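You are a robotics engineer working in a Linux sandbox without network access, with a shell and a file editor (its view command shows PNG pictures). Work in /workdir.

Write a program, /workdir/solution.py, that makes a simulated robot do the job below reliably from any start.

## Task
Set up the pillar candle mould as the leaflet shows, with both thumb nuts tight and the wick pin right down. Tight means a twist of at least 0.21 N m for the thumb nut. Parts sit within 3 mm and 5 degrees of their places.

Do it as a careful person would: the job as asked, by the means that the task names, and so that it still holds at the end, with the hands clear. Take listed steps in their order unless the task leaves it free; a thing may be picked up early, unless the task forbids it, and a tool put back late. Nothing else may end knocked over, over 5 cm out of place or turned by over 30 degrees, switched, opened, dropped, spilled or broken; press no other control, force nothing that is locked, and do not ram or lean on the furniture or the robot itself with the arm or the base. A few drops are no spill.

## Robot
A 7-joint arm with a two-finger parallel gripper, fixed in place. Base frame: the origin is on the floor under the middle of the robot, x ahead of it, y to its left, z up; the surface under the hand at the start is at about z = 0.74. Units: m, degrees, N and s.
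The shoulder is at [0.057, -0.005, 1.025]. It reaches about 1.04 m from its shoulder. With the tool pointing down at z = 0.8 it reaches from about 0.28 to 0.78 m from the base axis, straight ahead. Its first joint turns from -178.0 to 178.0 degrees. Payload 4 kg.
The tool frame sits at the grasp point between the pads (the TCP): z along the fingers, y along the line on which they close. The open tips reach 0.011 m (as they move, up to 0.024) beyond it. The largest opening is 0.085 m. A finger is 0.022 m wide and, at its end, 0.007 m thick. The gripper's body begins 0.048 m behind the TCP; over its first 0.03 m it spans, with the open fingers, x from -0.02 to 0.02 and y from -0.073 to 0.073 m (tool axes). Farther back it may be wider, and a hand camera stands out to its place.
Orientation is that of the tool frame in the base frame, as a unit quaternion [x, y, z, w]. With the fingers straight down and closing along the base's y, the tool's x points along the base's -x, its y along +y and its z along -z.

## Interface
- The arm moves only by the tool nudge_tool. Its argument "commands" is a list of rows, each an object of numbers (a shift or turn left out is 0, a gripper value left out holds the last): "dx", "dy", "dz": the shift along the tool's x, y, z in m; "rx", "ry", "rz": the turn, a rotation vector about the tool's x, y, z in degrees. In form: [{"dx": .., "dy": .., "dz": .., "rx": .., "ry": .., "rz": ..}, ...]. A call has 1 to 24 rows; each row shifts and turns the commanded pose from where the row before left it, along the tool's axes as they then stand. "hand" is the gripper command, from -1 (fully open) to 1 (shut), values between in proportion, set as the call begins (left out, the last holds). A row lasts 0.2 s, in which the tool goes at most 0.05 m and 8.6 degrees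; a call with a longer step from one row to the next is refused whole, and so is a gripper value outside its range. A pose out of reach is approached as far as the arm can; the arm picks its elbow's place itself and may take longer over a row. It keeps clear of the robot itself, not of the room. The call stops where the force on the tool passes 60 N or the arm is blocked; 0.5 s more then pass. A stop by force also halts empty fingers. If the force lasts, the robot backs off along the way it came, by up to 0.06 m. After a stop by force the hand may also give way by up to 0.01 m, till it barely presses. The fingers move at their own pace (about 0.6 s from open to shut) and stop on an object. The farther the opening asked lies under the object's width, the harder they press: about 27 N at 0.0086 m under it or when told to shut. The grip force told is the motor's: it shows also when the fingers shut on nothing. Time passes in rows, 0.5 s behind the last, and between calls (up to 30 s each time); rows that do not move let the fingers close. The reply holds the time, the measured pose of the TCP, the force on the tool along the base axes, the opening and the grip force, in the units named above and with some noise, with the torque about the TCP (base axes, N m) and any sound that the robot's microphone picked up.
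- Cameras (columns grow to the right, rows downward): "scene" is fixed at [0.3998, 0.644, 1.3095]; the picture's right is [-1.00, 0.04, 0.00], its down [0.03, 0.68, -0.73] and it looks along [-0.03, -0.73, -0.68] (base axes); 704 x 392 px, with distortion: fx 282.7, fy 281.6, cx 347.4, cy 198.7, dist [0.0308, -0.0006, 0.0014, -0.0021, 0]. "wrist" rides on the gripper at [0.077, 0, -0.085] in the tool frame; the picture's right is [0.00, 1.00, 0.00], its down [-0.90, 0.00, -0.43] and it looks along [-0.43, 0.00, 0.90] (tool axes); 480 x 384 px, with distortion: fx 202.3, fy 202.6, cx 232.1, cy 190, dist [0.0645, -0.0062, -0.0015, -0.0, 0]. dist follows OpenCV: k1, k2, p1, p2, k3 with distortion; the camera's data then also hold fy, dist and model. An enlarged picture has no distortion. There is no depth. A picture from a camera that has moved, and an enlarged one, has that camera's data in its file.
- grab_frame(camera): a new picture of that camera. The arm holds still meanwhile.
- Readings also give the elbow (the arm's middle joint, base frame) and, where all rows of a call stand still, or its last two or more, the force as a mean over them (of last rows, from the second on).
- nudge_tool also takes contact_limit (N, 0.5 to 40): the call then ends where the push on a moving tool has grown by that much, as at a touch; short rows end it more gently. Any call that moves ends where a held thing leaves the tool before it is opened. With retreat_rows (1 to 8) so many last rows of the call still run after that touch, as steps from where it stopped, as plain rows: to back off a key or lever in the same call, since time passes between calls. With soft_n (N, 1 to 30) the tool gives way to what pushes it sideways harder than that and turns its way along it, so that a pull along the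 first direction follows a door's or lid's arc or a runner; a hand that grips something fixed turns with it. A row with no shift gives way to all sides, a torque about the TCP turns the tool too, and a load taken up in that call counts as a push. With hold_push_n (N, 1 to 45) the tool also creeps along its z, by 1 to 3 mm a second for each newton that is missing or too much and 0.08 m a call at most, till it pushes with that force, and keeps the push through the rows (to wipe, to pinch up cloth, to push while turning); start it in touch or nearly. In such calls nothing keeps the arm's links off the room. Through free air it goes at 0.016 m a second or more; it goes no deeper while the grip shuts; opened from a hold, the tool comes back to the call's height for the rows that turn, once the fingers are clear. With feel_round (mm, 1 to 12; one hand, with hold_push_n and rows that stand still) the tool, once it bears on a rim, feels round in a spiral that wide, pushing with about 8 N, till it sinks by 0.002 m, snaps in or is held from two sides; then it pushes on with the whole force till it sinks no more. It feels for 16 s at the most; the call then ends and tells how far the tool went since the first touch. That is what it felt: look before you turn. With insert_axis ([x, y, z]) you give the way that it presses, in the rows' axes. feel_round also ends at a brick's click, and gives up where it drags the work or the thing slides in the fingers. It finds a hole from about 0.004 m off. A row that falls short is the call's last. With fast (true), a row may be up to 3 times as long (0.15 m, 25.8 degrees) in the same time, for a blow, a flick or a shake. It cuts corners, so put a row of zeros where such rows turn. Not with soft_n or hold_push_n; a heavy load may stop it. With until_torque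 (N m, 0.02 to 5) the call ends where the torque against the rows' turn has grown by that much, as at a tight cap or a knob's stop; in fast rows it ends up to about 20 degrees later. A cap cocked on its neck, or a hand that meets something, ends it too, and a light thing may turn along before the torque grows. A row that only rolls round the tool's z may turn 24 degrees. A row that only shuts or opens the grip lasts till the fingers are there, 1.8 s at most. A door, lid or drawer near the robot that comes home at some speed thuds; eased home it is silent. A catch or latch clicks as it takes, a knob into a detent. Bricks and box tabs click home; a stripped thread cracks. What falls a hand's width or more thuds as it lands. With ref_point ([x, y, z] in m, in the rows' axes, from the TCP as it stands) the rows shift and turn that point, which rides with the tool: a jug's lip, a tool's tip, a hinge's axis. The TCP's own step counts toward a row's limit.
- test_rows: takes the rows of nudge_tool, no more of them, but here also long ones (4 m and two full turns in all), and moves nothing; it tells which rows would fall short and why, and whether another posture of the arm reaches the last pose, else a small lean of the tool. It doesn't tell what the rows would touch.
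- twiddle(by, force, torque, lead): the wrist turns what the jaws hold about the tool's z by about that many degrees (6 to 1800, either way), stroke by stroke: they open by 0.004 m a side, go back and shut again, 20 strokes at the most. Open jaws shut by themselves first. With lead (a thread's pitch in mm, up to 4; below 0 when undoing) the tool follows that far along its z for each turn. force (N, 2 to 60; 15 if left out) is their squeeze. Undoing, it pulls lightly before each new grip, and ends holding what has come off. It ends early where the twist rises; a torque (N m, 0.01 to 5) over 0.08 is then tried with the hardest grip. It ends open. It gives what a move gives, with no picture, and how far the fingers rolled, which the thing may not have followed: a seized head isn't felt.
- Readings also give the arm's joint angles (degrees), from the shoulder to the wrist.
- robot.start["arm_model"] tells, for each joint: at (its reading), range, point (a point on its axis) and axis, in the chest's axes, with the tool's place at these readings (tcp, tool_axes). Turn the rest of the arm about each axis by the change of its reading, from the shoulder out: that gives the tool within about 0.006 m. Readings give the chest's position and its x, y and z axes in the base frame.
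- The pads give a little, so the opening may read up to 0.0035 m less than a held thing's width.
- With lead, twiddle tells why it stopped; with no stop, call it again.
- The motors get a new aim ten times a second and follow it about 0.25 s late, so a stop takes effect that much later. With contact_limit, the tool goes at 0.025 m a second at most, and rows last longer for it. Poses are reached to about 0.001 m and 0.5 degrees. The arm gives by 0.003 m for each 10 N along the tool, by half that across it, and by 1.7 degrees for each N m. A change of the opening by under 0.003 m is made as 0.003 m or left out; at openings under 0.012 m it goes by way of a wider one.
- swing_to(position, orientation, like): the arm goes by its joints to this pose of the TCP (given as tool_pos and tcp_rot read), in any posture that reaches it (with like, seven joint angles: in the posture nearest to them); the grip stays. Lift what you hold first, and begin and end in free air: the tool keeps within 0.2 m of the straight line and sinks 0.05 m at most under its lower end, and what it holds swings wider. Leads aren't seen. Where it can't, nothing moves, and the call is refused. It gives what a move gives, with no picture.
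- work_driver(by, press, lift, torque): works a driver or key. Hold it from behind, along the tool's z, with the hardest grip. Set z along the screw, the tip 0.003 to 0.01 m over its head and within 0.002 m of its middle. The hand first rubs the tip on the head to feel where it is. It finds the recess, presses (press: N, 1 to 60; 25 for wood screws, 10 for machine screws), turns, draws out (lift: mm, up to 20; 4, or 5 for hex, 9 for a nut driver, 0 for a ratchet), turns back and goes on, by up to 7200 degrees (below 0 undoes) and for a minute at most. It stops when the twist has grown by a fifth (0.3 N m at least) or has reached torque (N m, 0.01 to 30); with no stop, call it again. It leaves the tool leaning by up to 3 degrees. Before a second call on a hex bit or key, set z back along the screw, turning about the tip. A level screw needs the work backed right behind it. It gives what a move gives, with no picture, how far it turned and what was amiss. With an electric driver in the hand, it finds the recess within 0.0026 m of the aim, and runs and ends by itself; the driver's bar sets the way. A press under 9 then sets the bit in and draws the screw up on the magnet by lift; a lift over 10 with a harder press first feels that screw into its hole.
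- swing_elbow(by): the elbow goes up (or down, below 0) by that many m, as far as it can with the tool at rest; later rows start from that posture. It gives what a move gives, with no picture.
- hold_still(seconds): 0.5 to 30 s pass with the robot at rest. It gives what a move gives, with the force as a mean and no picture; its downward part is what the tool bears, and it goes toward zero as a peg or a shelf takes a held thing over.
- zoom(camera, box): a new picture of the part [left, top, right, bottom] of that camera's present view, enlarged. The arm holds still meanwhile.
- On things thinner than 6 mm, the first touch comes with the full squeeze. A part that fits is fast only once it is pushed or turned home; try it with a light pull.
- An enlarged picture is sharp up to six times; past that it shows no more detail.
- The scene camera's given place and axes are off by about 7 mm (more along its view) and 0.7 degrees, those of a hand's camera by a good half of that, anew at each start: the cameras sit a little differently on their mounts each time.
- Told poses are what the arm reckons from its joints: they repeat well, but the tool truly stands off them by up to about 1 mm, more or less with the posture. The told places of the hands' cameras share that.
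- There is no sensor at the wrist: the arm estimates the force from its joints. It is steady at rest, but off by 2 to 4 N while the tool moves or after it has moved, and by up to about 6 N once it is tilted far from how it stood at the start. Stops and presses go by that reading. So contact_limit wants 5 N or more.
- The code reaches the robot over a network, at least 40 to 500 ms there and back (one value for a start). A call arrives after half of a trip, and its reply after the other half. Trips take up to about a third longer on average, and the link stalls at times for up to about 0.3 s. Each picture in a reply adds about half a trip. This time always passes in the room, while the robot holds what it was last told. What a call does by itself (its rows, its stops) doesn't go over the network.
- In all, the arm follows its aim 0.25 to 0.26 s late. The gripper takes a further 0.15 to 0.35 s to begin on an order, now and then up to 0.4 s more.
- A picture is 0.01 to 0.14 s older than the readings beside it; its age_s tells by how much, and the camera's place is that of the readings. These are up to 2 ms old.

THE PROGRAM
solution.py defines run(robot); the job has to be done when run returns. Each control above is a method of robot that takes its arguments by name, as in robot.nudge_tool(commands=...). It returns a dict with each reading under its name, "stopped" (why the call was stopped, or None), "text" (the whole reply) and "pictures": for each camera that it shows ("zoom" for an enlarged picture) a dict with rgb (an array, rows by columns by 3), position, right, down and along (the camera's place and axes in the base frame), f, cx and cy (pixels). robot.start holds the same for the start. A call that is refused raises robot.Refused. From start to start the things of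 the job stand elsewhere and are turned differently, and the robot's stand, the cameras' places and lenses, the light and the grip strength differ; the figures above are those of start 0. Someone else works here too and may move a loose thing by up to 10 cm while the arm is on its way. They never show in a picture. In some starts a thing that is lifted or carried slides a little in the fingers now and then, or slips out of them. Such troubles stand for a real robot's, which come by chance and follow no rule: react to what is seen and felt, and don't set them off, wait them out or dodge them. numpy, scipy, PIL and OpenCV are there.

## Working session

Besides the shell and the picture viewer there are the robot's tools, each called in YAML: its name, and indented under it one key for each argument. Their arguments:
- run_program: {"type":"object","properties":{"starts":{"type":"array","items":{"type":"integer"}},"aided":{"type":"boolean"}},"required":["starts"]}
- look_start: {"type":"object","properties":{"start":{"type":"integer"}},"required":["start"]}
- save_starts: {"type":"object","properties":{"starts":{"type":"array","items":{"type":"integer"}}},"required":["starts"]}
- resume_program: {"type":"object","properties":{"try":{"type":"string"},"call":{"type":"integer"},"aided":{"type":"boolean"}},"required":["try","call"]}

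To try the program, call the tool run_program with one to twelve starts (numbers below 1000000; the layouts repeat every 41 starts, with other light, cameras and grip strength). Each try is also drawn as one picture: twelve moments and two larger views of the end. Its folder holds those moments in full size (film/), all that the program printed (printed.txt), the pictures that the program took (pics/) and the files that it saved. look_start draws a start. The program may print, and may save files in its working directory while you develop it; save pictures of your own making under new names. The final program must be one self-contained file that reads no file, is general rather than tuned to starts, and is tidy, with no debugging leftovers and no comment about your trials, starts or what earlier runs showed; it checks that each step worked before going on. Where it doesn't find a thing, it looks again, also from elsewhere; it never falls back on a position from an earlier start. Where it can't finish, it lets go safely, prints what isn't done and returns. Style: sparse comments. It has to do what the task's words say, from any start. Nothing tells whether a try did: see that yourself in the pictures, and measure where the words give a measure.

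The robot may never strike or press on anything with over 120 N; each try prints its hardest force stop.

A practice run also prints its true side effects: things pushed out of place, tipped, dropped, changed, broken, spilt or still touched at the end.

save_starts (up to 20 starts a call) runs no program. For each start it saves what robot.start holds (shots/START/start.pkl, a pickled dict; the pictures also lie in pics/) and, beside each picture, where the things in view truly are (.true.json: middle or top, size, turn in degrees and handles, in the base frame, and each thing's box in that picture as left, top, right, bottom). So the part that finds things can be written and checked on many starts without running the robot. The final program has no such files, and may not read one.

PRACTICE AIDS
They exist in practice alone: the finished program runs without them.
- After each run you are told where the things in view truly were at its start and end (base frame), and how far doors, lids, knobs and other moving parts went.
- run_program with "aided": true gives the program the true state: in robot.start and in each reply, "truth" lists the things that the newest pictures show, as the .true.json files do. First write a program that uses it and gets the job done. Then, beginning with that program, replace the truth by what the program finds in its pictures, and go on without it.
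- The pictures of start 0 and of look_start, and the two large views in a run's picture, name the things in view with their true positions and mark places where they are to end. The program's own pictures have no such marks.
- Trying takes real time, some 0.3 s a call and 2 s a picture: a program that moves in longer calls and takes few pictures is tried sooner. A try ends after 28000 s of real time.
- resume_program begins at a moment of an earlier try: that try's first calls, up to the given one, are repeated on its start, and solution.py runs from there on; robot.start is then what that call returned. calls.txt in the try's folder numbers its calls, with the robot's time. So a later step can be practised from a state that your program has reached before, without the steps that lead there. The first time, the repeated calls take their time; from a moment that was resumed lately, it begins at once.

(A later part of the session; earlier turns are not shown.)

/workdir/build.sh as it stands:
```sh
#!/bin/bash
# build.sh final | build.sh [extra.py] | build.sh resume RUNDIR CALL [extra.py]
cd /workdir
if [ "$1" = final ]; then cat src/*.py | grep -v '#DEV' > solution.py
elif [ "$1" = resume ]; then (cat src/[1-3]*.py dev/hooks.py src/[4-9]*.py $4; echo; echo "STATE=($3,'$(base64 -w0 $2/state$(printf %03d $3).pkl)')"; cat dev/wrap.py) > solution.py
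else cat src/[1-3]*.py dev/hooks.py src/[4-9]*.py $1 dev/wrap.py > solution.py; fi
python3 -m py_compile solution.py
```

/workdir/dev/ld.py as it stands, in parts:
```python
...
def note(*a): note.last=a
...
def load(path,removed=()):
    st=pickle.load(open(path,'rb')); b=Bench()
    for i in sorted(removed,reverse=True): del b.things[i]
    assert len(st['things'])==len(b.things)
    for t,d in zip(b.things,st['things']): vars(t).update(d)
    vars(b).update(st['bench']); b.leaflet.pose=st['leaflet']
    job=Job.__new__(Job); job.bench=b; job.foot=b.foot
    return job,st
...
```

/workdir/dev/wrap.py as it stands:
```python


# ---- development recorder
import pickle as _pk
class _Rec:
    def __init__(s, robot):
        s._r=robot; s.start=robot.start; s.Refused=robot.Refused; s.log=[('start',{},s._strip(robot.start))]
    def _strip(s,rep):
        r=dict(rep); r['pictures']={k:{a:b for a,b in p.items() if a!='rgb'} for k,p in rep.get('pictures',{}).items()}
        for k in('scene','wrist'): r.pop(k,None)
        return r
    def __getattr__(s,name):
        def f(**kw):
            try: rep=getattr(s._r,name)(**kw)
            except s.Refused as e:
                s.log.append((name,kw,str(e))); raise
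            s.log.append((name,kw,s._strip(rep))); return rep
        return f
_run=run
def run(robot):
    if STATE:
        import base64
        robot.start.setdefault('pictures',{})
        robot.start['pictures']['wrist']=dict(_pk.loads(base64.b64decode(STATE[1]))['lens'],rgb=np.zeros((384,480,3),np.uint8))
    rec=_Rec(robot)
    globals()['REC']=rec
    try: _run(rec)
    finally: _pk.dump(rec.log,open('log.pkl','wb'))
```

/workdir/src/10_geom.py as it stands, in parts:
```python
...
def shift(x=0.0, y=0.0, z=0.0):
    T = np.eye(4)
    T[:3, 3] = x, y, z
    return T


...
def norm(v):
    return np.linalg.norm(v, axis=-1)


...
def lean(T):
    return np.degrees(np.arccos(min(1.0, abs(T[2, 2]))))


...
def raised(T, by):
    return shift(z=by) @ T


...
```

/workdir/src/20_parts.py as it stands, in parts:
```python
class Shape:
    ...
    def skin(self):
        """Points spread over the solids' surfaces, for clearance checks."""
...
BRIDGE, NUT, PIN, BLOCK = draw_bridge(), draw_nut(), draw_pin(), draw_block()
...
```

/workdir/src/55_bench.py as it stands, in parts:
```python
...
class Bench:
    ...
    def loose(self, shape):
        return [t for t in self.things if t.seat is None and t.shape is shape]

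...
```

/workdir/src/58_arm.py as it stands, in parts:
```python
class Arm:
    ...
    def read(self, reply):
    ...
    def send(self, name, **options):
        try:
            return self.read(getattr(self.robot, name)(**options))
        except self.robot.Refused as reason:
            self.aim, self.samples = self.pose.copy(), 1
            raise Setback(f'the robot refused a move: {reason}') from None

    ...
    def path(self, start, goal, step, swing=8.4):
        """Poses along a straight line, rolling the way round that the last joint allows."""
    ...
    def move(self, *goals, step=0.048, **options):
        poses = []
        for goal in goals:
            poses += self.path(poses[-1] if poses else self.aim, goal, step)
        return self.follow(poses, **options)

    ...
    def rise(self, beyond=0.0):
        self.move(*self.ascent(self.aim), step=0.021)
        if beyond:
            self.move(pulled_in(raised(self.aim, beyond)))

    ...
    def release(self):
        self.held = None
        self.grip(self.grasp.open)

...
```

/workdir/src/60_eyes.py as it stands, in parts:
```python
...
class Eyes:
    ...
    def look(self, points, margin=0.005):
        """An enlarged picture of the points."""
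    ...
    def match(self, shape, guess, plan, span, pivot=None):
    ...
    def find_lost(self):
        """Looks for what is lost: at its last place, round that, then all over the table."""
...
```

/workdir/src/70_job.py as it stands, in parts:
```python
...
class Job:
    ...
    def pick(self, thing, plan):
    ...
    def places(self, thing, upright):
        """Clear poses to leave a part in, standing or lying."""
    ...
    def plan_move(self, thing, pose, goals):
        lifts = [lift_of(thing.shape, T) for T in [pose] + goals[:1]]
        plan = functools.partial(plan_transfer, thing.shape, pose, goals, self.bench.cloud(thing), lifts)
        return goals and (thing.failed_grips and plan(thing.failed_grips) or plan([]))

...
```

```bash
cd /workdir && cut -c1-200 runs/033_start1/notes.txt | head -120
```

```text
#465 == checkpoint
#465 plan nut inf
#465 plan nut inf
#465 plan nut 5.62
#470 o1 see nut q0.77 n242 d <0.8 -0.4 0.0|0.0 0.0 0.0> err[0.7 -0.4 0.5] tilt=180 foot_top_z=[0.74, 0.757]
#472 o2 see nut q0.64 n166 d <-2.1 0.2 0.0|0.0 0.0 0.0> err[-1.4 -0.3 0.5] tilt=180 foot_top_z=[0.74, 0.757]
#472 o3 freer nut q0.83 n165 d <-0.3 0.3 -0.5|0.0 0.0 0.0> err[0.4 -0.1 0.0] tilt=180 foot_top_z=[0.74, 0.757]
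#474 down [-0.1 -0.3 1.0]mm [-0.7 2.5 -0.1]
#475 grip 0.03 [-0.5 2.5 -0.2]
#476 o4 held nut q0.71 n138 d <1.3 -0.0 -0.0|0.0 0.0 -0.0> err[1.0 -0.1 0.5] tilt=180 foot_top_z=[0.74, 0.757]
#478 plan nut 6.75
#480 SETBACK the nut slipped out of the fingers
#480 == checkpoint
#482 o5 see nut q0.01 n236 d <-5.0 7.1 0.0|0.0 0.0 -0.7> 
#482 o6 freer nut q0.02 n228 d <-7.4 6.5 0.2|0.0 0.0 -0.3> 
#491 match nut 0.727 357 <502.7 325.6 740.0|0.0 0.0 0.0>
#491 match nut 0.528 348 <510.1 333.3 754.2|133.3 90.0 0.0>
#491 match nut 0 0 <591.7 47.4 754.5|-117.6 90.0 0.0>
#491 match nut 0.779 490 <504.4 327.4 757.0|180.0 0.0 180.0>
#491 match nut 0 0 <596.5 76.1 755.4|0.0 0.0 0.0>
#491 match nut 0 0 <605.0 75.6 769.9|148.2 90.0 0.0>
#491 match nut 0 0 <584.2 54.9 769.9|-117.6 90.0 0.0>
#491 match nut 0 0 <603.2 140.3 769.9|160.0 90.0 0.0>
#491 match nut 0 0 <600.2 69.9 772.4|180.0 0.0 180.0>
#491 match nut 0.722 357 <502.7 325.7 740.0|-0.0 0.0 180.0>
#491 match nut 0.789 489 <503.5 326.6 759.6|-178.4 -0.0 176.2>
#491 match nut 0.793 489 <503.4 326.6 759.6|-178.9 0.7 175.2>
#491 match nut 0.671 487 <502.3 325.3 758.8|173.2 7.2 -177.3>
#491 match nut 0.71 491 <503.4 325.9 758.7|174.7 1.0 176.0>
#491 match nut 0.792 488 <503.6 326.5 759.4|179.6 -1.2 -176.3>
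#491 match nut 0.787 490 <503.6 326.6 759.6|-179.3 -1.2 -177.1>
#491 match nut 0.796 489 <503.8 326.8 758.8|-179.9 -0.5 -177.1>
#491 match nut 0.797 489 <503.8 326.8 758.9|-179.6 -0.6 -176.9>
#491 o7 found nut q0.78 n490 d <0.9 1.2 0.0|0.0 0.0 0.0> 
#493 o8 see nut q0.78 n240 d <0.2 -0.2 0.0|0.0 0.0 0.0> 
#493 == checkpoint
#493 plan nut inf
#493 plan nut 5.63
#496 o9 see nut q0.78 n242 d <0.3 -0.3 0.0|-0.0 0.0 -0.0> 
#498 o10 see nut q0.64 n166 d <-2.5 -0.1 0.0|0.0 0.0 0.0> 
#498 o11 freer nut q0.83 n167 d <-0.7 0.1 -0.5|0.0 0.0 0.0> 
#500 down [-0.0 -0.8 -0.0]mm [2.7 -2.9 -2.3]
#501 grip 0.03 [2.6 -3.2 -2.3]
#502 o12 held nut q0.43 n136 d <1.8 0.6 0.0|0.0 0.0 0.0> err[2.1 -0.3 0.5] tilt=180 foot_top_z=[0.74, 0.757]
#502 o13 held nut q0.91 n134 d <-0.0 0.7 0.5|0.0 -0.1 -2.2> err[0.2 -0.2 1.0] tilt=180 foot_top_z=[0.74, 0.757]
#502 o14 held nut q0.41 n139 d <12.2 -0.5 -8.2|0.0 2.2 -0.0> err[12.7 -1.4 -7.7] tilt=180 foot_top_z=[0.74, 0.757]
#502 o15 held nut q0.50 n137 d <7.0 1.5 -8.0|1.4 2.1 4.4> err[7.5 0.4 -7.4] tilt=180 foot_top_z=[0.74, 0.757]
#504 plan nut 6.75
#506 SETBACK the nut slipped out of the fingers
#506 == checkpoint
#508 o16 see nut q0.00 n168 d <0.0 0.0 0.0|0.0 0.0 0.0> err[-234.3 77.7 -37.2] tilt=0 foot_top_z=[0.866, 0.883]
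#508 o17 freer nut q0.00 n168 d <0.0 0.0 0.0|0.0 0.0 0.0> err[-234.3 77.7 -37.2] tilt=0 foot_top_z=[0.866, 0.883]
#517 match nut 0.28 277 <318.1 71.3 740.0|0.0 0.0 0.0>
#517 match nut 0.313 360 <315.9 83.0 754.5|97.8 90.0 0.0>
#517 match nut 0 0 <584.1 71.1 755.4|0.0 0.0 0.0>
#517 match nut 0 0 <571.9 72.1 769.9|7.1 90.0 0.0>
#517 match nut 0 0 <553.3 69.4 769.9|-11.8 90.0 0.0>
#517 match nut 0 0 <537.1 67.4 769.9|-47.1 90.0 0.0>
#517 match nut 0 0 <588.8 70.0 769.9|-172.9 90.0 0.0>
#517 match nut 0 0 <571.9 72.1 769.9|90.0 65.0 82.9>
#517 match nut 0 0 <572.5 71.7 774.9|150.0 65.0 142.9>
#517 match nut 0 0 <572.5 72.4 774.9|-150.0 65.0 -157.1>
#517 match nut 0 0 <571.9 72.1 769.9|-90.0 65.0 -97.1>
#517 match nut 0 0 <572.5 71.7 766.9|-30.0 65.0 -37.1>
#517 match nut 0 0 <572.5 72.4 766.9|30.0 65.0 22.9>
#517 match nut 0 0 <571.9 72.1 769.9|7.1 90.0 0.0>
#517 match nut 0 0 <571.9 72.1 769.9|90.0 65.0 82.9>
#544 match nut 0.444 185 <964.1 272.2 740.0|0.0 0.0 0.0>
#544 match nut 0.295 175 <908.5 347.1 740.0|0.0 0.0 0.0>
#544 match nut 0.347 175 <905.1 320.0 740.0|0.0 0.0 0.0>
#544 match nut 0.234 177 <882.5 330.4 740.0|0.0 0.0 0.0>
#544 match nut 0.193 156 <910.4 338.3 754.4|-107.2 90.0 0.0>
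#544 match nut 0.457 181 <983.1 271.4 754.8|-176.1 90.0 0.0>
#544 match nut 0.214 163 <907.3 307.5 754.5|-73.9 90.0 0.0>
#544 match nut 0.289 233 <879.1 323.3 754.7|-9.7 90.0 0.0>
#544 match nut 0.486 231 <971.5 272.8 757.0|180.0 0.0 180.0>
#544 match nut 0.285 240 <913.4 348.5 757.0|180.0 0.0 180.0>
#544 match nut 0.274 238 <915.8 326.3 757.0|180.0 0.0 180.0>
#544 match nut 0.439 234 <969.0 272.1 757.0|180.0 0.0 0.0>
#544 match nut 0.491 177 <971.5 274.5 745.3|13.2 -4.8 -1.0>
#544 match nut 0.52 175 <962.0 273.1 743.6|7.5 14.3 0.9>
#544 match nut 0.409 166 <963.2 271.9 743.9|-8.0 20.9 -3.9>
#544 match nut 0.449 176 <971.3 270.9 745.3|-7.1 -3.0 0.8>
#544 match nut 0.528 169 <976.8 272.2 747.5|-7.6 -39.5 7.8>
#544 match nut 0.557 178 <964.0 273.4 741.9|3.1 -5.4 0.7>
#544 match nut 0.558 175 <965.6 272.9 740.3|0.9 -4.6 0.0>
#544 match nut 0.556 175 <965.7 273.0 740.3|1.2 -4.8 0.0>
#571 match nut 0.338 960 <309.9 60.4 740.0|0.0 0.0 0.0>
#571 match nut 0.171 253 <751.4 101.9 740.0|0.0 0.0 0.0>
#571 match nut 0.759 914 <299.6 66.5 754.1|31.1 90.0 0.0>
#571 match nut 0.142 156 <423.3 623.7 754.6|-174.5 90.0 0.0>
#571 match nut 0.321 1297 <309.3 61.1 757.0|180.0 0.0 180.0>
#571 match nut 0 25 <577.5 113.7 772.4|180.0 0.0 180.0>
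#571 match nut 0.557 914 <318.3 55.1 753.9|-148.5 90.0 0.0>
#571 match nut 0.765 925 <299.6 66.6 753.9|90.4 63.2 59.0>
#571 match nut 0.767 908 <299.5 66.6 753.9|91.1 73.8 59.9>
#571 match nut 0.768 902 <299.6 66.6 754.0|-91.1 73.4 -122.3>
#571 match nut 0.767 918 <299.6 66.6 753.9|-90.3 66.4 -121.6>
#571 match nut 0.775 906 <299.6 66.6 753.8|-90.1 77.1 -121.4>
#571 match nut 0.757 910 <299.6 66.6 753.9|90.1 79.2 58.8>
#571 match nut 0.766 922 <299.6 66.6 753.9|93.9 87.9 62.6>
#571 match nut 0.771 918 <299.6 66.6 753.9|-90.8 78.2 -122.1>
#571 o18 found nut q0.76 n914 d <-1.0 0.5 -0.4|0.0 0.0 -0.6> err[0.4 -0.8 0.1] tilt=90 foot_top_z=[0.736, 0.773]
#573 o19 see nut q0.83 n158 d <-0.5 1.3 0.0|0.0 0.0 0.5> err[-0.1 0.5 0.5] tilt=90 foot_top_z=[0.736, 0.773]
#573 == checkpoint
#573 plan nut 5.63
#576 o20 see nut q0.77 n181 d <-0.2 -0.1 0.0|0.0 0.0 -0.4> err[-0.4 0.4 0.5] tilt=90 foot_top_z=[0.736, 0.773]
#578 o21 see nut q0.53 n169 d <1.4 -0.0 -0.0|0.0 0.0 -1.0> err[1.0 0.4 0.5] tilt=90 foot_top_z=[0.736, 0.773]
#578 o22 freer nut q0.72 n168 d <0.1 -0.1 -0.6|0.0 0.0 -0.6> err[-0.3 0.3 -0.1] tilt=90 foot_top_z=[0.736, 0.773]
#578 o23 own nut q0.68 n350 d <-0.6 -0.1 -0.8|0.0 0.0 -0.0> err[-1.0 0.3 -0.3] tilt=90 foot_top_z=[0.736, 0.773]
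#578 o24 rival nut q0.41 n462 d <-4.4 0.1 -0.7|0.0 0.0 0.1> err[-4.1 -0.3 -0.2] tilt=90 foot_top_z=[0.736, 0.773]
#580 down [-0.0 0.8 0.7]mm [1.5 -1.3 -2.2]
#581 grip 0.03 [1.6 -1.0 -1.7]
#582 o25 held nut q0.55 n135 d <1.6 -0.6 -0.0|0.6 1.3 0.4> err[1.9 -0.1 -0.3] tilt=90 foot_top_z=[0.736, 0.773]
#584 SETBACK the nut slipped out of the fingers
#584 == checkpoint
#586 stopped stopped in row 1: the held thing left the tool; the commande [1.8 -1.5 -2.1]
#586 SETBACK the arm was stopped on its way: stopped in row 1: the held thing left the tool; the commanded pose is now the measured one
#586 == checkpoint
#588 o26 see nut q0.08 n158 d <-0.3 -0.8 -0.0|0.0 0.0 1.2> err[-228.8 -194.7 -110.2] tilt=0 foot_top_z=[0.866, 0.883]
```

View /workdir/runs/033_start1/film.png

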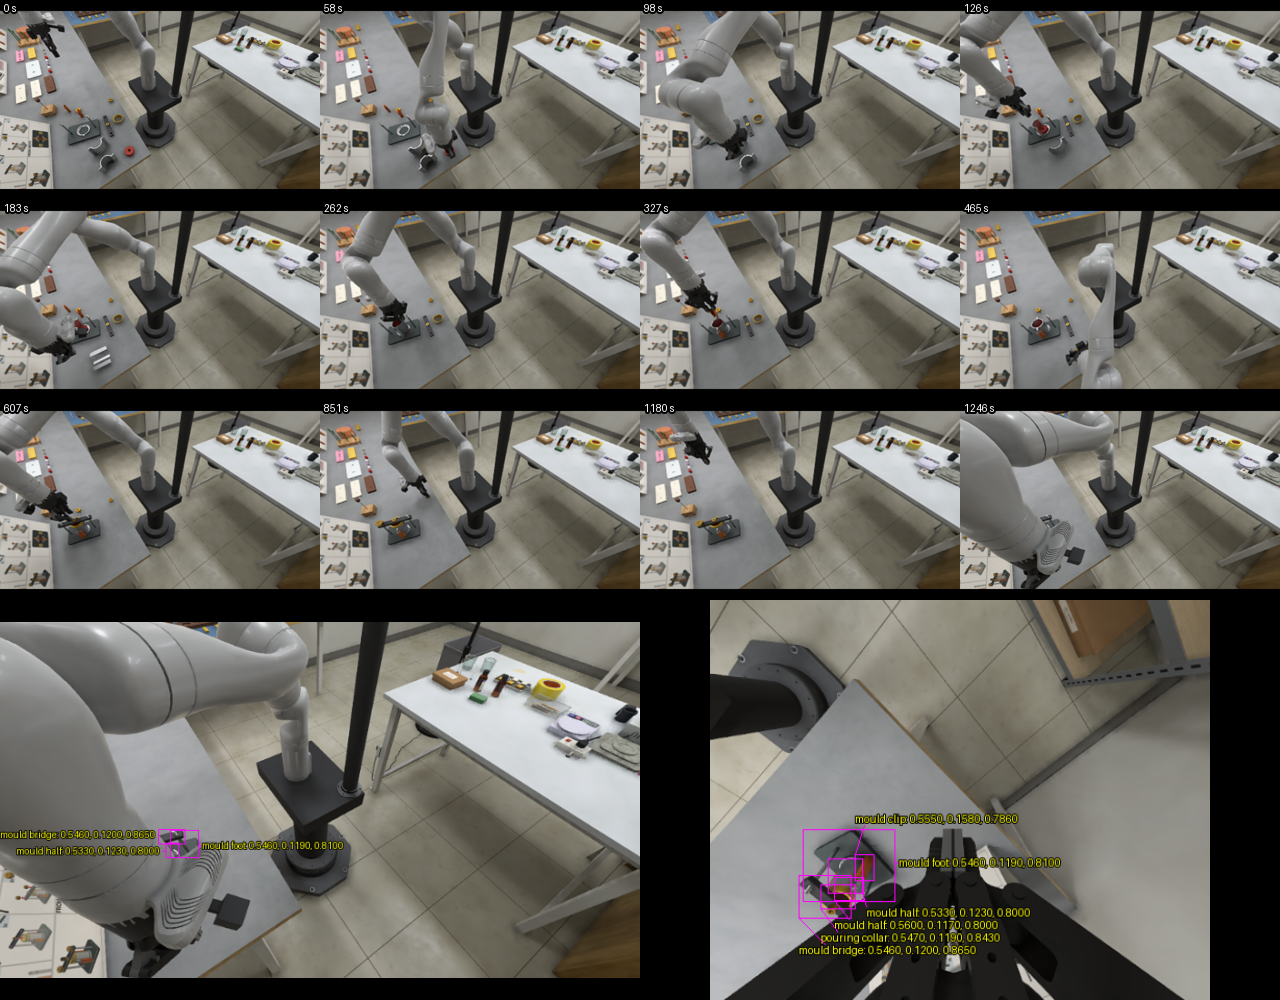

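```bash
cd /workdir && cat > dev/t_slips2.py <<'EOF'
import sys,glob,pickle,re,numpy as np
def show(run,a,b,off=0):
    log=pickle.load(open(f'/workdir/runs/{run}/log.pkl','rb'))
    for i,(n,k,r) in enumerate(log):
        if a<=i+off<=b and not isinstance(r,str) and 'tool_pos' in r and n!='zoom':
            print(i+off,n,len(k.get('commands',[])),{x:y for x,y in k.items() if x!='commands'},'t',r['time_s'],np.round(r['tool_pos'],3),'w',r['gripper_width'],'F',r['finger_force'],r['stopped'],re.findall(r'sound[^\n]*',r['text']))
    print()
show('032_start1',441,448)
show('033_start1',474,481,465)
show('033_start1',500,507,465)
show('033_start1',580,587,465)
EOF
python3 dev/t_slips2.py | cut -c1-260; grep -h "SETBACK\|INJECTED" runs/032_start1/notes.txt
```

```text
441 nudge_tool 6 {'contact_limit': 8} t 902.3 [ 0.356 -0.038  0.768] w 0.0436 F 0.1 None []
442 nudge_tool 1 {'hand': 1.0} t 903.4 [ 0.356 -0.038  0.768] w 0.03 F 41.4 None []
444 nudge_tool 2 {} t 904.6 [ 0.356 -0.038  0.778] w 0.03 F 41.9 None []
445 nudge_tool 8 {} t 906.7 [ 0.356 -0.039  0.926] w 0.03 F 41.8 None []
446 nudge_tool 24 {} t 909.2 [0.375 0.053 0.934] w 0.0 F 32.2 stopped in row 8: the held thing left the tool; the commanded pose is now the measured one []
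447 hold_still 0 {'seconds': 0.6} t 910.3 [0.375 0.053 0.934] w 0.0 F 32.2 None []
448 nudge_tool 4 {} t 911.9 [0.339 0.002 0.923] w 0.0 F 33.0 None []

474 nudge_tool 6 {'contact_limit': 8} t 957.8 [0.379 0.125 0.768] w 0.0436 F 0.0 None []
475 nudge_tool 1 {'hand': 1.0} t 959.1 [0.379 0.125 0.768] w 0.03 F 42.0 None []
477 nudge_tool 2 {} t 960.3 [0.379 0.125 0.777] w 0.03 F 42.0 None []
478 nudge_tool 8 {} t 962.5 [0.379 0.125 0.926] w 0.03 F 42.3 None []
479 nudge_tool 24 {} t 965.8 [0.396 0.188 0.935] w 0.0 F 32.3 stopped in row 12: the held thing left the tool; the commanded pose is now the measured one []
480 hold_still 0 {'seconds': 0.6} t 967.0 [0.396 0.187 0.935] w 0.0 F 32.6 None []
481 nudge_tool 3 {} t 968.5 [0.38  0.131 0.923] w 0.0 F 32.4 None []

500 nudge_tool 6 {'contact_limit': 8} t 997.2 [0.515 0.321 0.767] w 0.0432 F 0.1 None []
501 nudge_tool 1 {'hand': 1.0} t 999.1 [0.515 0.321 0.767] w 0.03 F 41.7 None []
503 nudge_tool 2 {} t 1000.5 [0.515 0.321 0.778] w 0.03 F 41.8 None []
504 nudge_tool 8 {} t 1002.7 [0.515 0.321 0.925] w 0.03 F 42.3 None []
505 nudge_tool 20 {} t 1007.2 [0.425 0.3   0.85 ] w 0.0 F 30.8 stopped in row 18: the held thing left the tool; the commanded pose is now the measured one []
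506 hold_still 0 {'seconds': 0.6} t 1008.3 [0.425 0.3   0.851] w 0.0 F 30.8 None []
507 nudge_tool 13 {} t 1011.7 [0.436 0.299 0.923] w 0.0 F 31.3 None []

580 nudge_tool 9 {'contact_limit': 8} t 1111.5 [0.324 0.054 0.77 ] w 0.0429 F 0.1 None []
581 nudge_tool 1 {'hand': 1.0} t 1112.8 [0.324 0.054 0.77 ] w 0.03 F 41.7 None []
583 nudge_tool 2 {} t 1114.3 [0.324 0.053 0.781] w 0.0 F 33.5 stopped in row 2: the held thing left the tool; the commanded pose is now the measured one []
584 hold_still 0 {'seconds': 0.6} t 1115.5 [0.324 0.053 0.781] w 0.0 F 33.0 None []
585 nudge_tool 15 {} t 1116.2 [0.324 0.053 0.795] w 0.0 F 33.8 stopped in row 1: the held thing left the tool; the commanded pose is now the measured one []
586 hold_still 0 {'seconds': 0.6} t 1117.4 [0.324 0.053 0.795] w 0.0 F 33.4 None []
587 nudge_tool 14 {} t 1120.8 [0.3   0.068 0.923] w 0.0 F 33.3 None []

#88 INJECTED half <505.1 261.9 861.2|0.2 -0.1 106.1>
#88 SETBACK injected slip of the half
#235 INJECTED collar <383.2 146.1 898.0|-0.0 0.1 -45.8>
#235 SETBACK injected slip of the collar
#269 SETBACK the collar is not where it was
#324 SETBACK the bridge slipped out of the fingers
#393 SETBACK the nut slipped out of the fingers
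#411 SETBACK the nut lies another way round
#421 SETBACK the fingers missed the nut
#447 SETBACK the nut slipped out of the fingers
#465 SETBACK the nut lies another way round
```

```bash
cd /workdir && for d in runs/0[12]*_start* runs/03*_start*; do [ -f $d/notes.txt ] || continue; s=$(grep -h "SETBACK.*slipped" $d/notes.txt | sed 's/SETBACK the //; s/ slipped out of the fingers//' | tr '\n' ' '); [ -n "$s" ] && echo "$d: $s"; done; ls dev
```

```text
runs/015_start10: #123 half #187 clip 
runs/015_start6: #707 clip 
runs/017_start3: #211 collar 
runs/017_start5: #247 nut 
runs/019_start13: #88 half #263 bridge 
runs/020_start12: #64 half #397 nut #438 nut 
runs/020_start15: #296 clip #423 bridge 
runs/022_start16: #342 nut 
runs/025_start12: #93 half #138 half #219 half 
runs/026_start12: #701 nut 
runs/029_start49: #283 nut #308 nut 
runs/029_start53: #205 bridge #250 nut 
runs/029_start60: #278 nut #303 nut 
runs/030_start47: #279 nut 
runs/031_start52: #37 plug #204 clip #230 clip 
runs/032_start1: #324 bridge #393 nut #447 nut 
runs/033_start1: #480 nut #506 nut #584 nut 
base.py
cal0.py
calls.py
det.py
dims.py
ed.py
ef.py
fall.txt
ft.py
hooks.py
joints.py
lay.py
ld.py
m0.png
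m12.png
m18.png
m6.png
meas.py
mm.py
mont.py
mosaic.py
mount0.npy
mount0b.npy
nn.sh
nv.py
pic.py
quant.py
quant2.py
replay.py
rp.py
sum.py
t1.py
t2.py
t3.py
t4.py
t5.py
t6.py
t7.py
t8.py
t_col.py
t_fall.py
t_leaf.py
t_lean.py
t_mem.py
t_plan.py
t_reach.py
t_room.py
t_slips2.py
t_st.py
t_survey.py
t_why.py
t_why2.py
t_x.py
t_y.py
t_z.py
tune.py
v.png
v0.png
v1.jpg
v1.png
wrap.py
x_fing.py
x_slip.py
x_stop.py
x_topple.py
```

```bash
cd /workdir && cat > dev/t_lifts.py <<'EOF'
import sys,glob,pickle,re,os,numpy as np
from scipy.spatial.transform import Rotation
rows=[]
for d in sorted(glob.glob('/workdir/runs/0*_start*')):
    if int(os.path.basename(d)[:3])<17 or not os.path.exists(d+'/log.pkl') or not os.path.exists(d+'/notes.txt'): continue
    try: log=pickle.load(open(d+'/log.pkl','rb'))
    except Exception: continue
    notes=open(d+'/notes.txt').read().split('\n')
    off=int(re.match(r'#(\d+)',notes[0]).group(1))
    if off<5: off=0
    names={}
    for l in notes:
        m=re.match(r'#(\d+) o\d+ (see|freer) (\w+)',l)
        if m: names[int(m.group(1))-off]=m.group(3)
    inj=[int(re.match(r'#(\d+)',l).group(1))-off for l in notes if 'INJECTED' in l]
    for i,(n,k,r) in enumerate(log):
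        if n=='nudge_tool' and k.get('hand')==1.0 and not isinstance(r,str) and r['gripper_width']>0.002:
            name=names[max(j for j in names if j<=i)]
            if name=='foot': continue
            R=Rotation.from_quat(r['tcp_rot']).as_matrix(); tilt=np.degrees(np.arccos(-R[2,2]))
            t0=r['time_s']; z0=r['tool_pos'][2]; out='ok'; t1=t0; zmax=z0
            for j in range(i+1,len(log)):
                n2,k2,r2=log[j]
                if isinstance(r2,str) or 'tool_pos' not in r2: continue
                if 'hand' in k2 or n2=='twiddle':
                    if any(abs(j-a)<3 for a in inj): out='inj'
                    break
                t1=r2['time_s']; zmax=max(zmax,r2['tool_pos'][2])
                if r2['gripper_width']<r['gripper_width']/2 or 'left the tool' in (r2['stopped'] or ''): out='SLIP'; break
            if zmax-z0<0.005: continue
            rows.append((os.path.basename(d),i+off,name,tilt,z0,r['gripper_width'],r['finger_force'],out,t1-t0))
pickle.dump(rows,open('/tmp/lifts.pkl','wb'))
import collections
slipruns={r[0] for r in rows if r[7]=='SLIP'}
print('slips:')
for r in rows:
    if r[7]=='SLIP' or (r[2]=='nut' and r[3]>35): print('%-14s #%-4d %-7s tilt %2.0f z %.3f w %.4f F %2.0f %-5s %.1fs'%r)
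c=collections.Counter((r[2],r[7]) for r in rows if r[0] in slipruns); print(sorted(c.items()))
c=collections.Counter((r[2],r[7]) for r in rows); print(sorted(c.items()))
EOF
python3 dev/t_lifts.py
```

```text
slips:
017_start3     #208  collar  tilt  0 z 0.769 w 0.0568 F 35 SLIP  4.1s
017_start5     #244  nut     tilt  0 z 0.770 w 0.0295 F 40 SLIP  2.9s
019_start13    #85   half    tilt  0 z 0.824 w 0.0056 F 29 SLIP  4.0s
019_start13    #260  bridge  tilt  0 z 0.768 w 0.0221 F 30 SLIP  3.5s
020_start12    #61   half    tilt  0 z 0.824 w 0.0056 F 32 SLIP  3.0s
020_start12    #393  nut     tilt  0 z 0.769 w 0.0290 F 33 SLIP  6.1s
020_start12    #434  nut     tilt  0 z 0.770 w 0.0290 F 33 SLIP  5.4s
020_start15    #293  clip    tilt  5 z 0.810 w 0.0180 F 41 SLIP  6.7s
020_start15    #420  bridge  tilt  0 z 0.779 w 0.0152 F 41 SLIP  3.4s
022_start16    #340  nut     tilt 45 z 0.768 w 0.0300 F 29 SLIP  1.8s
022_start16    #364  nut     tilt 45 z 0.768 w 0.0300 F 30 ok    68.8s
022_start8     #489  nut     tilt 45 z 0.768 w 0.0300 F 32 ok    16.6s
022_start8     #509  nut     tilt 45 z 0.770 w 0.0300 F 32 ok    15.8s
024_start16    #340  nut     tilt 45 z 0.767 w 0.0300 F 30 ok    16.9s
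025_start12    #89   half    tilt  5 z 0.771 w 0.0515 F 33 SLIP  5.9s
025_start12    #133  half    tilt 38 z 0.770 w 0.0525 F 33 SLIP  8.6s
025_start12    #215  half    tilt  7 z 0.782 w 0.0525 F 32 SLIP  3.0s
026_start12    #697  nut     tilt  0 z 0.770 w 0.0300 F 33 SLIP  3.9s
029_start49    #279  nut     tilt 10 z 0.772 w 0.0300 F 25 SLIP  4.1s
029_start49    #304  nut     tilt 45 z 0.767 w 0.0289 F 25 SLIP  4.0s
029_start49    #329  nut     tilt 45 z 0.767 w 0.0289 F 25 ok    17.4s
029_start49    #349  nut     tilt 45 z 0.771 w 0.0300 F 24 ok    14.6s
029_start53    #201  bridge  tilt nan z 0.778 w 0.0148 F 31 SLIP  2.1s
029_start53    #246  nut     tilt nan z 0.770 w 0.0300 F 31 SLIP  2.1s
029_start60    #274  nut     tilt  0 z 0.770 w 0.0293 F 44 SLIP  3.7s
029_start60    #299  nut     tilt  0 z 0.770 w 0.0288 F 43 SLIP  5.6s
030_start47    #275  nut     tilt  0 z 0.770 w 0.0284 F 31 SLIP  3.0s
031_start52    #33   plug    tilt  0 z 0.775 w 0.0449 F 31 SLIP  5.2s
031_start52    #200  clip    tilt  0 z 0.809 w 0.0180 F 32 SLIP  2.4s
031_start52    #225  clip    tilt 38 z 0.770 w 0.0180 F 32 SLIP  9.8s
032_start1     #320  bridge  tilt  0 z 0.778 w 0.0152 F 43 SLIP  2.2s
032_start1     #389  nut     tilt 10 z 0.772 w 0.0297 F 42 SLIP  2.3s
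032_start1     #442  nut     tilt 45 z 0.767 w 0.0300 F 41 SLIP  5.8s
032_start1     #475  nut     tilt 45 z 0.768 w 0.0300 F 42 SLIP  11.4s
032_start9     #350  nut     tilt 45 z 0.770 w 0.0299 F 25 ok    12.2s
033_start1     #475  nut     tilt 45 z 0.768 w 0.0300 F 42 SLIP  6.7s
033_start1     #501  nut     tilt 45 z 0.767 w 0.0300 F 42 SLIP  8.1s
033_start1     #581  nut     tilt 45 z 0.770 w 0.0300 F 42 SLIP  1.5s
[(('bridge', 'SLIP'), 4), (('bridge', 'inj'), 1), (('bridge', 'ok'), 13), (('clip', 'SLIP'), 3), (('clip', 'inj'), 4), (('clip', 'ok'), 34), (('collar', 'SLIP'), 1), (('collar', 'inj'), 2), (('collar', 'ok'), 17), (('half', 'SLIP'), 5), (('half', 'inj'), 3), (('half', 'ok'), 34), (('nut', 'SLIP'), 17), (('nut', 'inj'), 5), (('nut', 'ok'), 27), (('pin', 'inj'), 1), (('pin', 'ok'), 10), (('plug', 'SLIP'), 1), (('plug', 'ok'), 15)]
[(('bridge', 'SLIP'), 4), (('bridge', 'inj'), 5), (('bridge', 'ok'), 48), (('clip', 'SLIP'), 3), (('clip', 'inj'), 18), (('clip', 'ok'), 340), (('collar', 'SLIP'), 1), (('collar', 'inj'), 10), (('collar', 'ok'), 59), (('half', 'SLIP'), 5), (('half', 'inj'), 14), (('half', 'ok'), 144), (('nut', 'SLIP'), 17), (('nut', 'inj'), 15), (('nut', 'ok'), 102), (('pin', 'inj'), 8), (('pin', 'ok'), 45), (('plug', 'SLIP'), 1), (('plug', 'inj'), 1), (('plug', 'ok'), 64)]/workdir/dev/t_lifts.py:20: RuntimeWarning: invalid value encountered in arccos
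  R=Rotation.from_quat(r['tcp_rot']).as_matrix(); tilt=np.degrees(np.arccos(-R[2,2]))
```

```bash
cd /workdir && cat > dev/t_slide.py <<'EOF'
import sys,glob,re,os,numpy as np,collections
for d in sorted(glob.glob('/workdir/runs/0*_start*')):
    if int(os.path.basename(d)[:3])<17 or not os.path.exists(d+'/notes.txt'): continue
    by=collections.OrderedDict(); slips=[]
    for l in open(d+'/notes.txt'):
        m=re.match(r'#(\d+) o\d+ held (\w+) q([\d.]+) n(\d+) d <([^>]*)>',l)
        if m: by.setdefault((int(m[1]),m[2]),[]).append((float(m[3]),[float(x) for x in re.split(r'[ |]',m[5])]))
        m=re.match(r'#(\d+) SETBACK the (\w+) slipped',l)
        if m: slips.append(m[1]+m[2])
    out=[]
    for (c,n),fs in by.items():
        best=fs[0]
        for f in fs[1:]:
            if f[0]>fs[0][0]+0.1 and f[0]>best[0]: best=f
        q,v=best
        if abs(v[2])>1.5 or abs(v[0])>2.5 or abs(v[4])>3: out.append('#%d %s q%.2f x%.1f z%.1f ry%.0f'%(c,n,q,v[0],v[2],v[4]))
    if out or slips: print(os.path.basename(d),'SLIPS',slips,'\n    ','; '.join(out))
EOF
python3 dev/t_slide.py | cut -c1-330
```

```text
017_start17 SLIPS [] 
     #37 plug q0.88 x-2.8 z2.6 ry-0; #89 half q0.76 x-0.0 z1.7 ry0
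017_start3 SLIPS ['211collar'] 
     
017_start4 SLIPS [] 
     #319 pin q0.77 x-0.8 z1.7 ry0
017_start5 SLIPS ['247nut'] 
     #37 plug q0.89 x0.0 z1.7 ry-0; #40 plug q0.87 x0.0 z-1.6 ry-0
017_start7 SLIPS [] 
     #186 collar q0.77 x-0.0 z1.7 ry-1
017_start8 SLIPS [] 
     #226 clip q0.78 x0.9 z-3.3 ry-0; #457 bridge q0.34 x0.0 z-1.8 ry-0
018_start9 SLIPS [] 
     #89 half q0.59 x-5.3 z-0.8 ry2
019_start10 SLIPS [] 
     #50 plug q0.91 x-1.5 z2.0 ry-1; #176 clip q0.82 x1.3 z-2.6 ry-0
019_start13 SLIPS ['88half', '263bridge'] 
     #114 half q0.61 x3.2 z-0.5 ry0; #185 clip q0.72 x-0.0 z2.1 ry0
019_start6 SLIPS [] 
     #131 clip q0.79 x-1.4 z3.8 ry1
020_start12 SLIPS ['64half', '397nut', '438nut'] 
     #164 clip q0.76 x-1.6 z1.7 ry-4; #184 clip q0.81 x0.5 z3.6 ry-2
020_start15 SLIPS ['296clip', '423bridge'] 
     #186 half q0.83 x0.0 z3.6 ry1; #321 clip q0.65 x-2.6 z2.6 ry2
021_start18 SLIPS [] 
     #264 clip q0.86 x-0.6 z-1.3 ry14
021_start8 SLIPS [] 
     #294 clip q0.57 x-7.4 z-8.4 ry-29; #298 clip q0.65 x-17.1 z5.2 ry-86
022_start16 SLIPS ['342nut'] 
     
022_start19 SLIPS [] 
     #211 clip q0.65 x-0.0 z5.6 ry-0
022_start8 SLIPS [] 
     #327 clip q0.79 x1.2 z-1.7 ry-1; #515 nut q0.85 x0.6 z2.0 ry-0
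025_start12 SLIPS ['93half', '138half', '219half'] 
     #119 half q0.85 x0.1 z1.0 ry-4; #581 collar q0.58 x-2.1 z3.3 ry-1
025_start14 SLIPS [] 
     #93 half q0.52 x-0.0 z-1.7 ry-0; #150 half q0.57 x3.1 z-0.2 ry-0
025_start19 SLIPS [] 
     #126 half q0.54 x0.0 z-1.6 ry1; #526 collar q0.43 x-2.0 z-0.0 ry-6; #531 collar q0.49 x-6.3 z2.5 ry0; #592 collar q0.64 x1.3 z1.5 ry-4
025_start7 SLIPS [] 
     #92 half q0.60 x0.0 z2.0 ry0
026_start12 SLIPS ['701nut'] 
     #677 nut q0.90 x-1.8 z-6.4 ry-0
027_start12 SLIPS [] 
     #679 nut q0.91 x-1.8 z-6.4 ry-0
028_start12 SLIPS [] 
     #96 half q0.84 x0.0 z5.4 ry4
029_start49 SLIPS ['283nut', '308nut'] 
     #354 nut q0.96 x0.7 z1.7 ry3
029_start53 SLIPS ['205bridge', '250nut'] 
     #89 half q0.88 x-0.0 z2.8 ry0; #336 pin q0.82 x-1.0 z2.0 ry0
029_start55 SLIPS [] 
     #34 plug q0.90 x-1.2 z1.7 ry-0; #316 pin q0.78 x-1.3 z2.1 ry1
029_start57 SLIPS [] 
     #115 clip q0.86 x-1.2 z3.5 ry1; #219 bridge q0.94 x0.0 z2.6 ry-0
029_start59 SLIPS [] 
     #37 plug q0.95 x-1.7 z1.8 ry-0
029_start60 SLIPS ['278nut', '303nut'] 
     #114 clip q0.83 x-1.5 z1.7 ry0
030_start44 SLIPS [] 
     #139 clip q0.79 x-1.5 z2.0 ry1
030_start47 SLIPS ['279nut'] 
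     #34 plug q0.93 x-0.9 z1.9 ry-0
031_start52 SLIPS ['37plug', '204clip', '230clip'] 
     #63 plug q1.00 x1.4 z2.1 ry-0
031_start58 SLIPS [] 
     #37 plug q0.88 x-1.6 z1.7 ry-0; #122 clip q0.75 x1.4 z-2.6 ry-0
032_start1 SLIPS ['324bridge', '393nut', '447nut'] 
     #64 half q0.65 x0.0 z4.7 ry-0; #261 collar q0.73 x-0.5 z-2.2 ry0; #285 collar q0.98 x1.2 z0.4 ry4
032_start10 SLIPS [] 
     #50 plug q0.93 x-1.6 z1.8 ry-1
032_start3 SLIPS [] 
     #116 half q0.53 x3.0 z2.6 ry1
032_start5 SLIPS [] 
     #186 clip q0.76 x0.0 z1.6 ry0; #263 bridge q0.89 x-0.0 z3.4 ry-0
032_start7 SLIPS [] 
     #133 half q0.60 x-0.0 z-2.1 ry0
033_start1 SLIPS ['480nut', '506nut', '584nut'] 
     
```

```bash
cd /workdir && cat > dev/x_creep.py <<'EOF'


def _nut_truth(job):
    job.eyes.look(job._nut.skin(), 0.012)
    tr = REC.log[-1][2]['truth']
    tr = [t for t in (tr['things'] if isinstance(tr, dict) else tr) if t['name'] == 'thumb nut']
    if not tr: return None
    t = min(tr, key=lambda t: norm(np.array(t['centre']) - job.arm.pose[:3, 3]))
    return (np.array(t['centre']) - job.arm.pose[:3, 3]) @ job.arm.pose[:3, :3], t.get('tilt')
def _assemble(job):
    arm = job.arm
    nut = job._nut = job.bench.loose(NUT)[0]
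    _grip = arm.grip
    for ask in (0, 0.0275, 0, 0.0275, 0, 0.0275):
        try:
            if nut.lost: job.eyes.find_lost()
            plan = job.plan_move(nut, nut.pose, job.places(nut, False)) or job.plan_move(nut, nut.pose, job.places(nut, True))
            arm.grip = lambda o: _grip(o or ask)
            job.pick(nut, plan)
            note('TRIAL', ask, 'tilt', lean(arm.pose), 'w', arm.opening * 1000, 'F', REC.log[-1][2]['finger_force'])
            base = arm.aim.copy()
            for k in range(8):
                r = _nut_truth(job)
                rep = REC.log[-1][2]
                note('T', rep.get('time_s'), r and r[0], r and r[1], 'w', arm.opening * 1000, 'F', rep.get('finger_force'))
                if k < 2: arm.send('hold_still', seconds=2)
                else: arm.move(shift(y=0.03) @ base, shift(y=-0.01) @ base, base, step=0.01)
            arm.move(raised(base, -0.012), step=0.002, contact_limit=6)
            arm.release()
            arm.rise()
            nut.lost = True
        except Setback as s:
            note('SETBACK', s)
            nut.lost = True; arm.held = None
            _grip(0.044)
            arm.rise()
Job.assemble = _assemble
EOF
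./build.sh resume runs/032_start1 465 dev/x_creep.py
```

```text
(no output)
```

resume_program:
  try: "032_start1"
  call: 465
  aided: true

```text
start 1: the program ran to its end; ended at 1178 s after 147 calls; force stops 0; side effects: none; picture: runs/034_start1/film.png
truly, at the start (base frame, m): mould foot middle [0.546, 0.119, 0.81], turned -13.0 degrees; mould plug middle [0.385, 0.36, 0.751], turned 35.0 degrees; mould half middle [0.5, 0.274, 0.78], turned 106.0 degrees; mould clip middle [0.532, 0.006, 0.77], turned -97.0 degrees; mould half middle [0.495, 0.359, 0.78], turned -69.0 degrees; mould clip middle [0.589, -0.076, 0.77], turned -72.0 degrees; pouring collar middle [0.358, 0.15, 0.75], turned 85.0 degrees; mould bridge middle [0.424, 0.155, 0.751], turned -94.0 degrees; wick pin middle [0.682, -0.127, 0.81], turned -104.0 degrees; thumb nut middle [0.341, -0.016, 0.748], turned 27.0 degrees; thumb nut middle [0.539, -0.047, 0.748], turned -132.0 degrees; pin block middle [0.682, -0.129, 0.76], turned -104.0 degrees; brown wax layer middle [0.65, -0.4, 0.748], turned -90.0 degrees; cream wax layer middle [0.735, -0.4, 0.746], turned -90.0 degrees
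truly, at the end (base frame, m): mould foot middle [0.546, 0.119, 0.81], turned -13.0 degrees; mould half middle [0.533, 0.123, 0.8], turned 167.0 degrees; mould clip middle [0.537, 0.08, 0.786], turned 167.0 degrees; mould half middle [0.56, 0.117, 0.8], turned -13.0 degrees; mould clip middle [0.555, 0.158, 0.786], turned -12.0 degrees; pouring collar middle [0.547, 0.119, 0.843], turned -112.0 degrees; mould bridge middle [0.546, 0.12, 0.865], turned 167.0 degrees; wick pin middle [0.682, -0.127, 0.81], turned -104.0 degrees; thumb nut middle [0.406, 0.091, 0.748], turned -70.0 degrees; thumb nut middle [0.605, 0.106, 0.875], turned -174.0 degrees
The mould is set up.
```

```bash
cd /workdir; d=$(ls -d runs/*_start1 | tail -1); echo $d; grep -h "TRIAL\| T \|SETBACK\|grip" $d/notes.txt | cut -c1-160
```

```text
runs/034_start1
#475 grip 0.03 [-1.1 2.8 -1.5]
#477 TRIAL 0 tilt 45 w 30 F 41.4
#478 T None [5.2 -0.0 21.8]mm 180 w 30 F None
#480 T None [5.1 -0.0 21.9]mm 180 w 30 F None
#482 T None [5.1 -0.0 21.9]mm 180 w 30 F None
#484 T None [5.6 0.2 22.0]mm 180 w 30 F None
#486 T None [3.9 0.4 21.9]mm 180 w 30 F None
#488 T None [5.6 -0.0 21.7]mm 180 w 30 F None
#491 T None [15.4 0.2 25.0]mm 180 w 16.8 F None
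#493 T None [15.1 -0.1 25.0]mm 180 w 16.8 F None
#516 SETBACK the nut lies another way round
#529 grip 0.0297 [1.8 -1.8 0.5]
#531 TRIAL 0 tilt 44.9 w 29.7 F 42.3
#532 T None [5.7 0.3 22.2]mm 180 w 29.7 F None
#534 T None [5.5 0.4 22.0]mm 180 w 29.7 F None
#536 T None [5.5 0.4 22.0]mm 180 w 29.7 F None
#538 T None [5.3 0.2 21.9]mm 180 w 29.7 F None
#540 T None [4.4 -0.0 21.8]mm 180 w 29.7 F None
#542 T None [5.7 -0.0 22.3]mm 180 w 29.7 F None
#544 T None [4.7 -0.5 22.0]mm 180 w 29.7 F None
#546 T None [5.0 -0.1 22.1]mm 180 w 29.7 F None
#548 SETBACK the nut slipped out of the fingers
#568 SETBACK the nut lies another way round
#581 grip 0.0287 [1.3 -3.0 0.1]
#583 TRIAL 0 tilt 45.1 w 28.7 F 41.5
#584 T None [4.2 0.0 23.6]mm 179 w 28.7 F None
#586 T None [4.2 -0.1 23.3]mm 179 w 28.7 F None
#588 T None [4.2 -0.1 23.3]mm 179 w 28.7 F None
#590 T None [3.8 -0.2 22.6]mm 179 w 28.7 F None
#592 T None [4.5 -0.2 23.0]mm 179 w 28.7 F None
#594 T None [4.2 0.1 23.4]mm 179 w 28.7 F None
#596 T None [4.5 0.1 23.1]mm 179 w 28.7 F None
#598 T None [4.2 0.0 23.1]mm 179 w 28.7 F None
#609 SETBACK the nut is not where it was
```

```bash
cd /workdir && rm -rf bak/src_k && cp -r src bak/src_k && ./build.sh final && wc solution.py && grep -n "note(\|show(\|DEV\|checkpoint\|restore\|open(" solution.py; grep -n "#" solution.py; python3 -m pyflakes solution.py 2>&1 | head; python3 - <<'EOF'
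import ast,re,collections
s=open('/workdir/solution.py').read(); t=ast.parse(s)
names=collections.Counter(re.findall(r'\w+',s))
for n in ast.walk(t):
    if isinstance(n,(ast.FunctionDef,ast.ClassDef)) and names[n.name]<2: print('unused',n.name)
    if isinstance(n,ast.Name) and isinstance(n.ctx,ast.Store) and names[n.id]<2: print('unused var',n.id)
    if isinstance(n,ast.Attribute) and isinstance(n.ctx,ast.Store) and names[n.attr]<2: print('unused attr',n.attr)
print(max(len(l) for l in s.split('\n')), sum(len(l)>135 for l in s.split('\n')))
EOF
tail -45 solution.py
```

```text
 1917 11196 89697 solution.py
664:            # One edge of a thin flange is easily taken for the other.
1312:            # On its side a nut has few edges to show, so its colour counts too.
1425:# Where each part goes, in the foot's axes (a nut: where its thread starts), in the leaflet's order.
1435:# How far over its seat a part first meets the work, and which fitted part it has to be lined up with.
1438:# Spans for a held part that has sunk or swung between the pads.
1446:# How far from the shoulder these seats may lie: the hand has to stand upright over them, or nearly.
1470:    # Taking and leaving
1500:            # The wall of a half that lies flanges down is steep enough to hold only right at the flanges.
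1636:    # Fitting
1747:    # Finishing a fitted part
1837:    # The whole
python3.13: No module named pyflakes
143 3

    def assemble(self):
        setbacks = []
        for _ in range(120):
            try:
                if not self.next_step():
                    return
            except Setback as setback:
                setbacks.append(str(setback))
                if setbacks.count(setbacks[-1]) > 6:
                    raise Trouble(setback) from None
                print(f'Trying again: {setback}.')
        raise Trouble('the steps make no headway')

    def undone(self):
        """The parts that are not fitted or not finished."""
        return [t.shape.name for t in self.bench.things
                if t.shape in SEATS and (t.seat is None or t.lost or t.shape in self.finishing and not t.finished)]

    def let_go(self):
        """Lowers the held part straight down till it bears on something."""
        arm = self.arm
        arm.move(raised(arm.aim, TABLE - 0.01 - arm.bottom(arm.aim)), step=0.004, contact_limit=6)
        arm.release()

    def withdraw(self):
        """Leaves what the hand holds on the table and takes the hand clear."""
        for leave in (self.set_down, self.set_down, self.let_go, self.let_go):
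            try:
                if self.arm.held:
                    leave()
                self.arm.rise(0.06)
                return
            except Exception as reason:
                print(f'While withdrawing: {reason}.')


def run(robot):
    job = Job(robot)
    try:
        job.assemble()
        print('The mould is set up.')
    except Exception as trouble:
        print(f'Stopped: {trouble}. Not done: {", ".join(job.undone())}.')
    job.withdraw()
```

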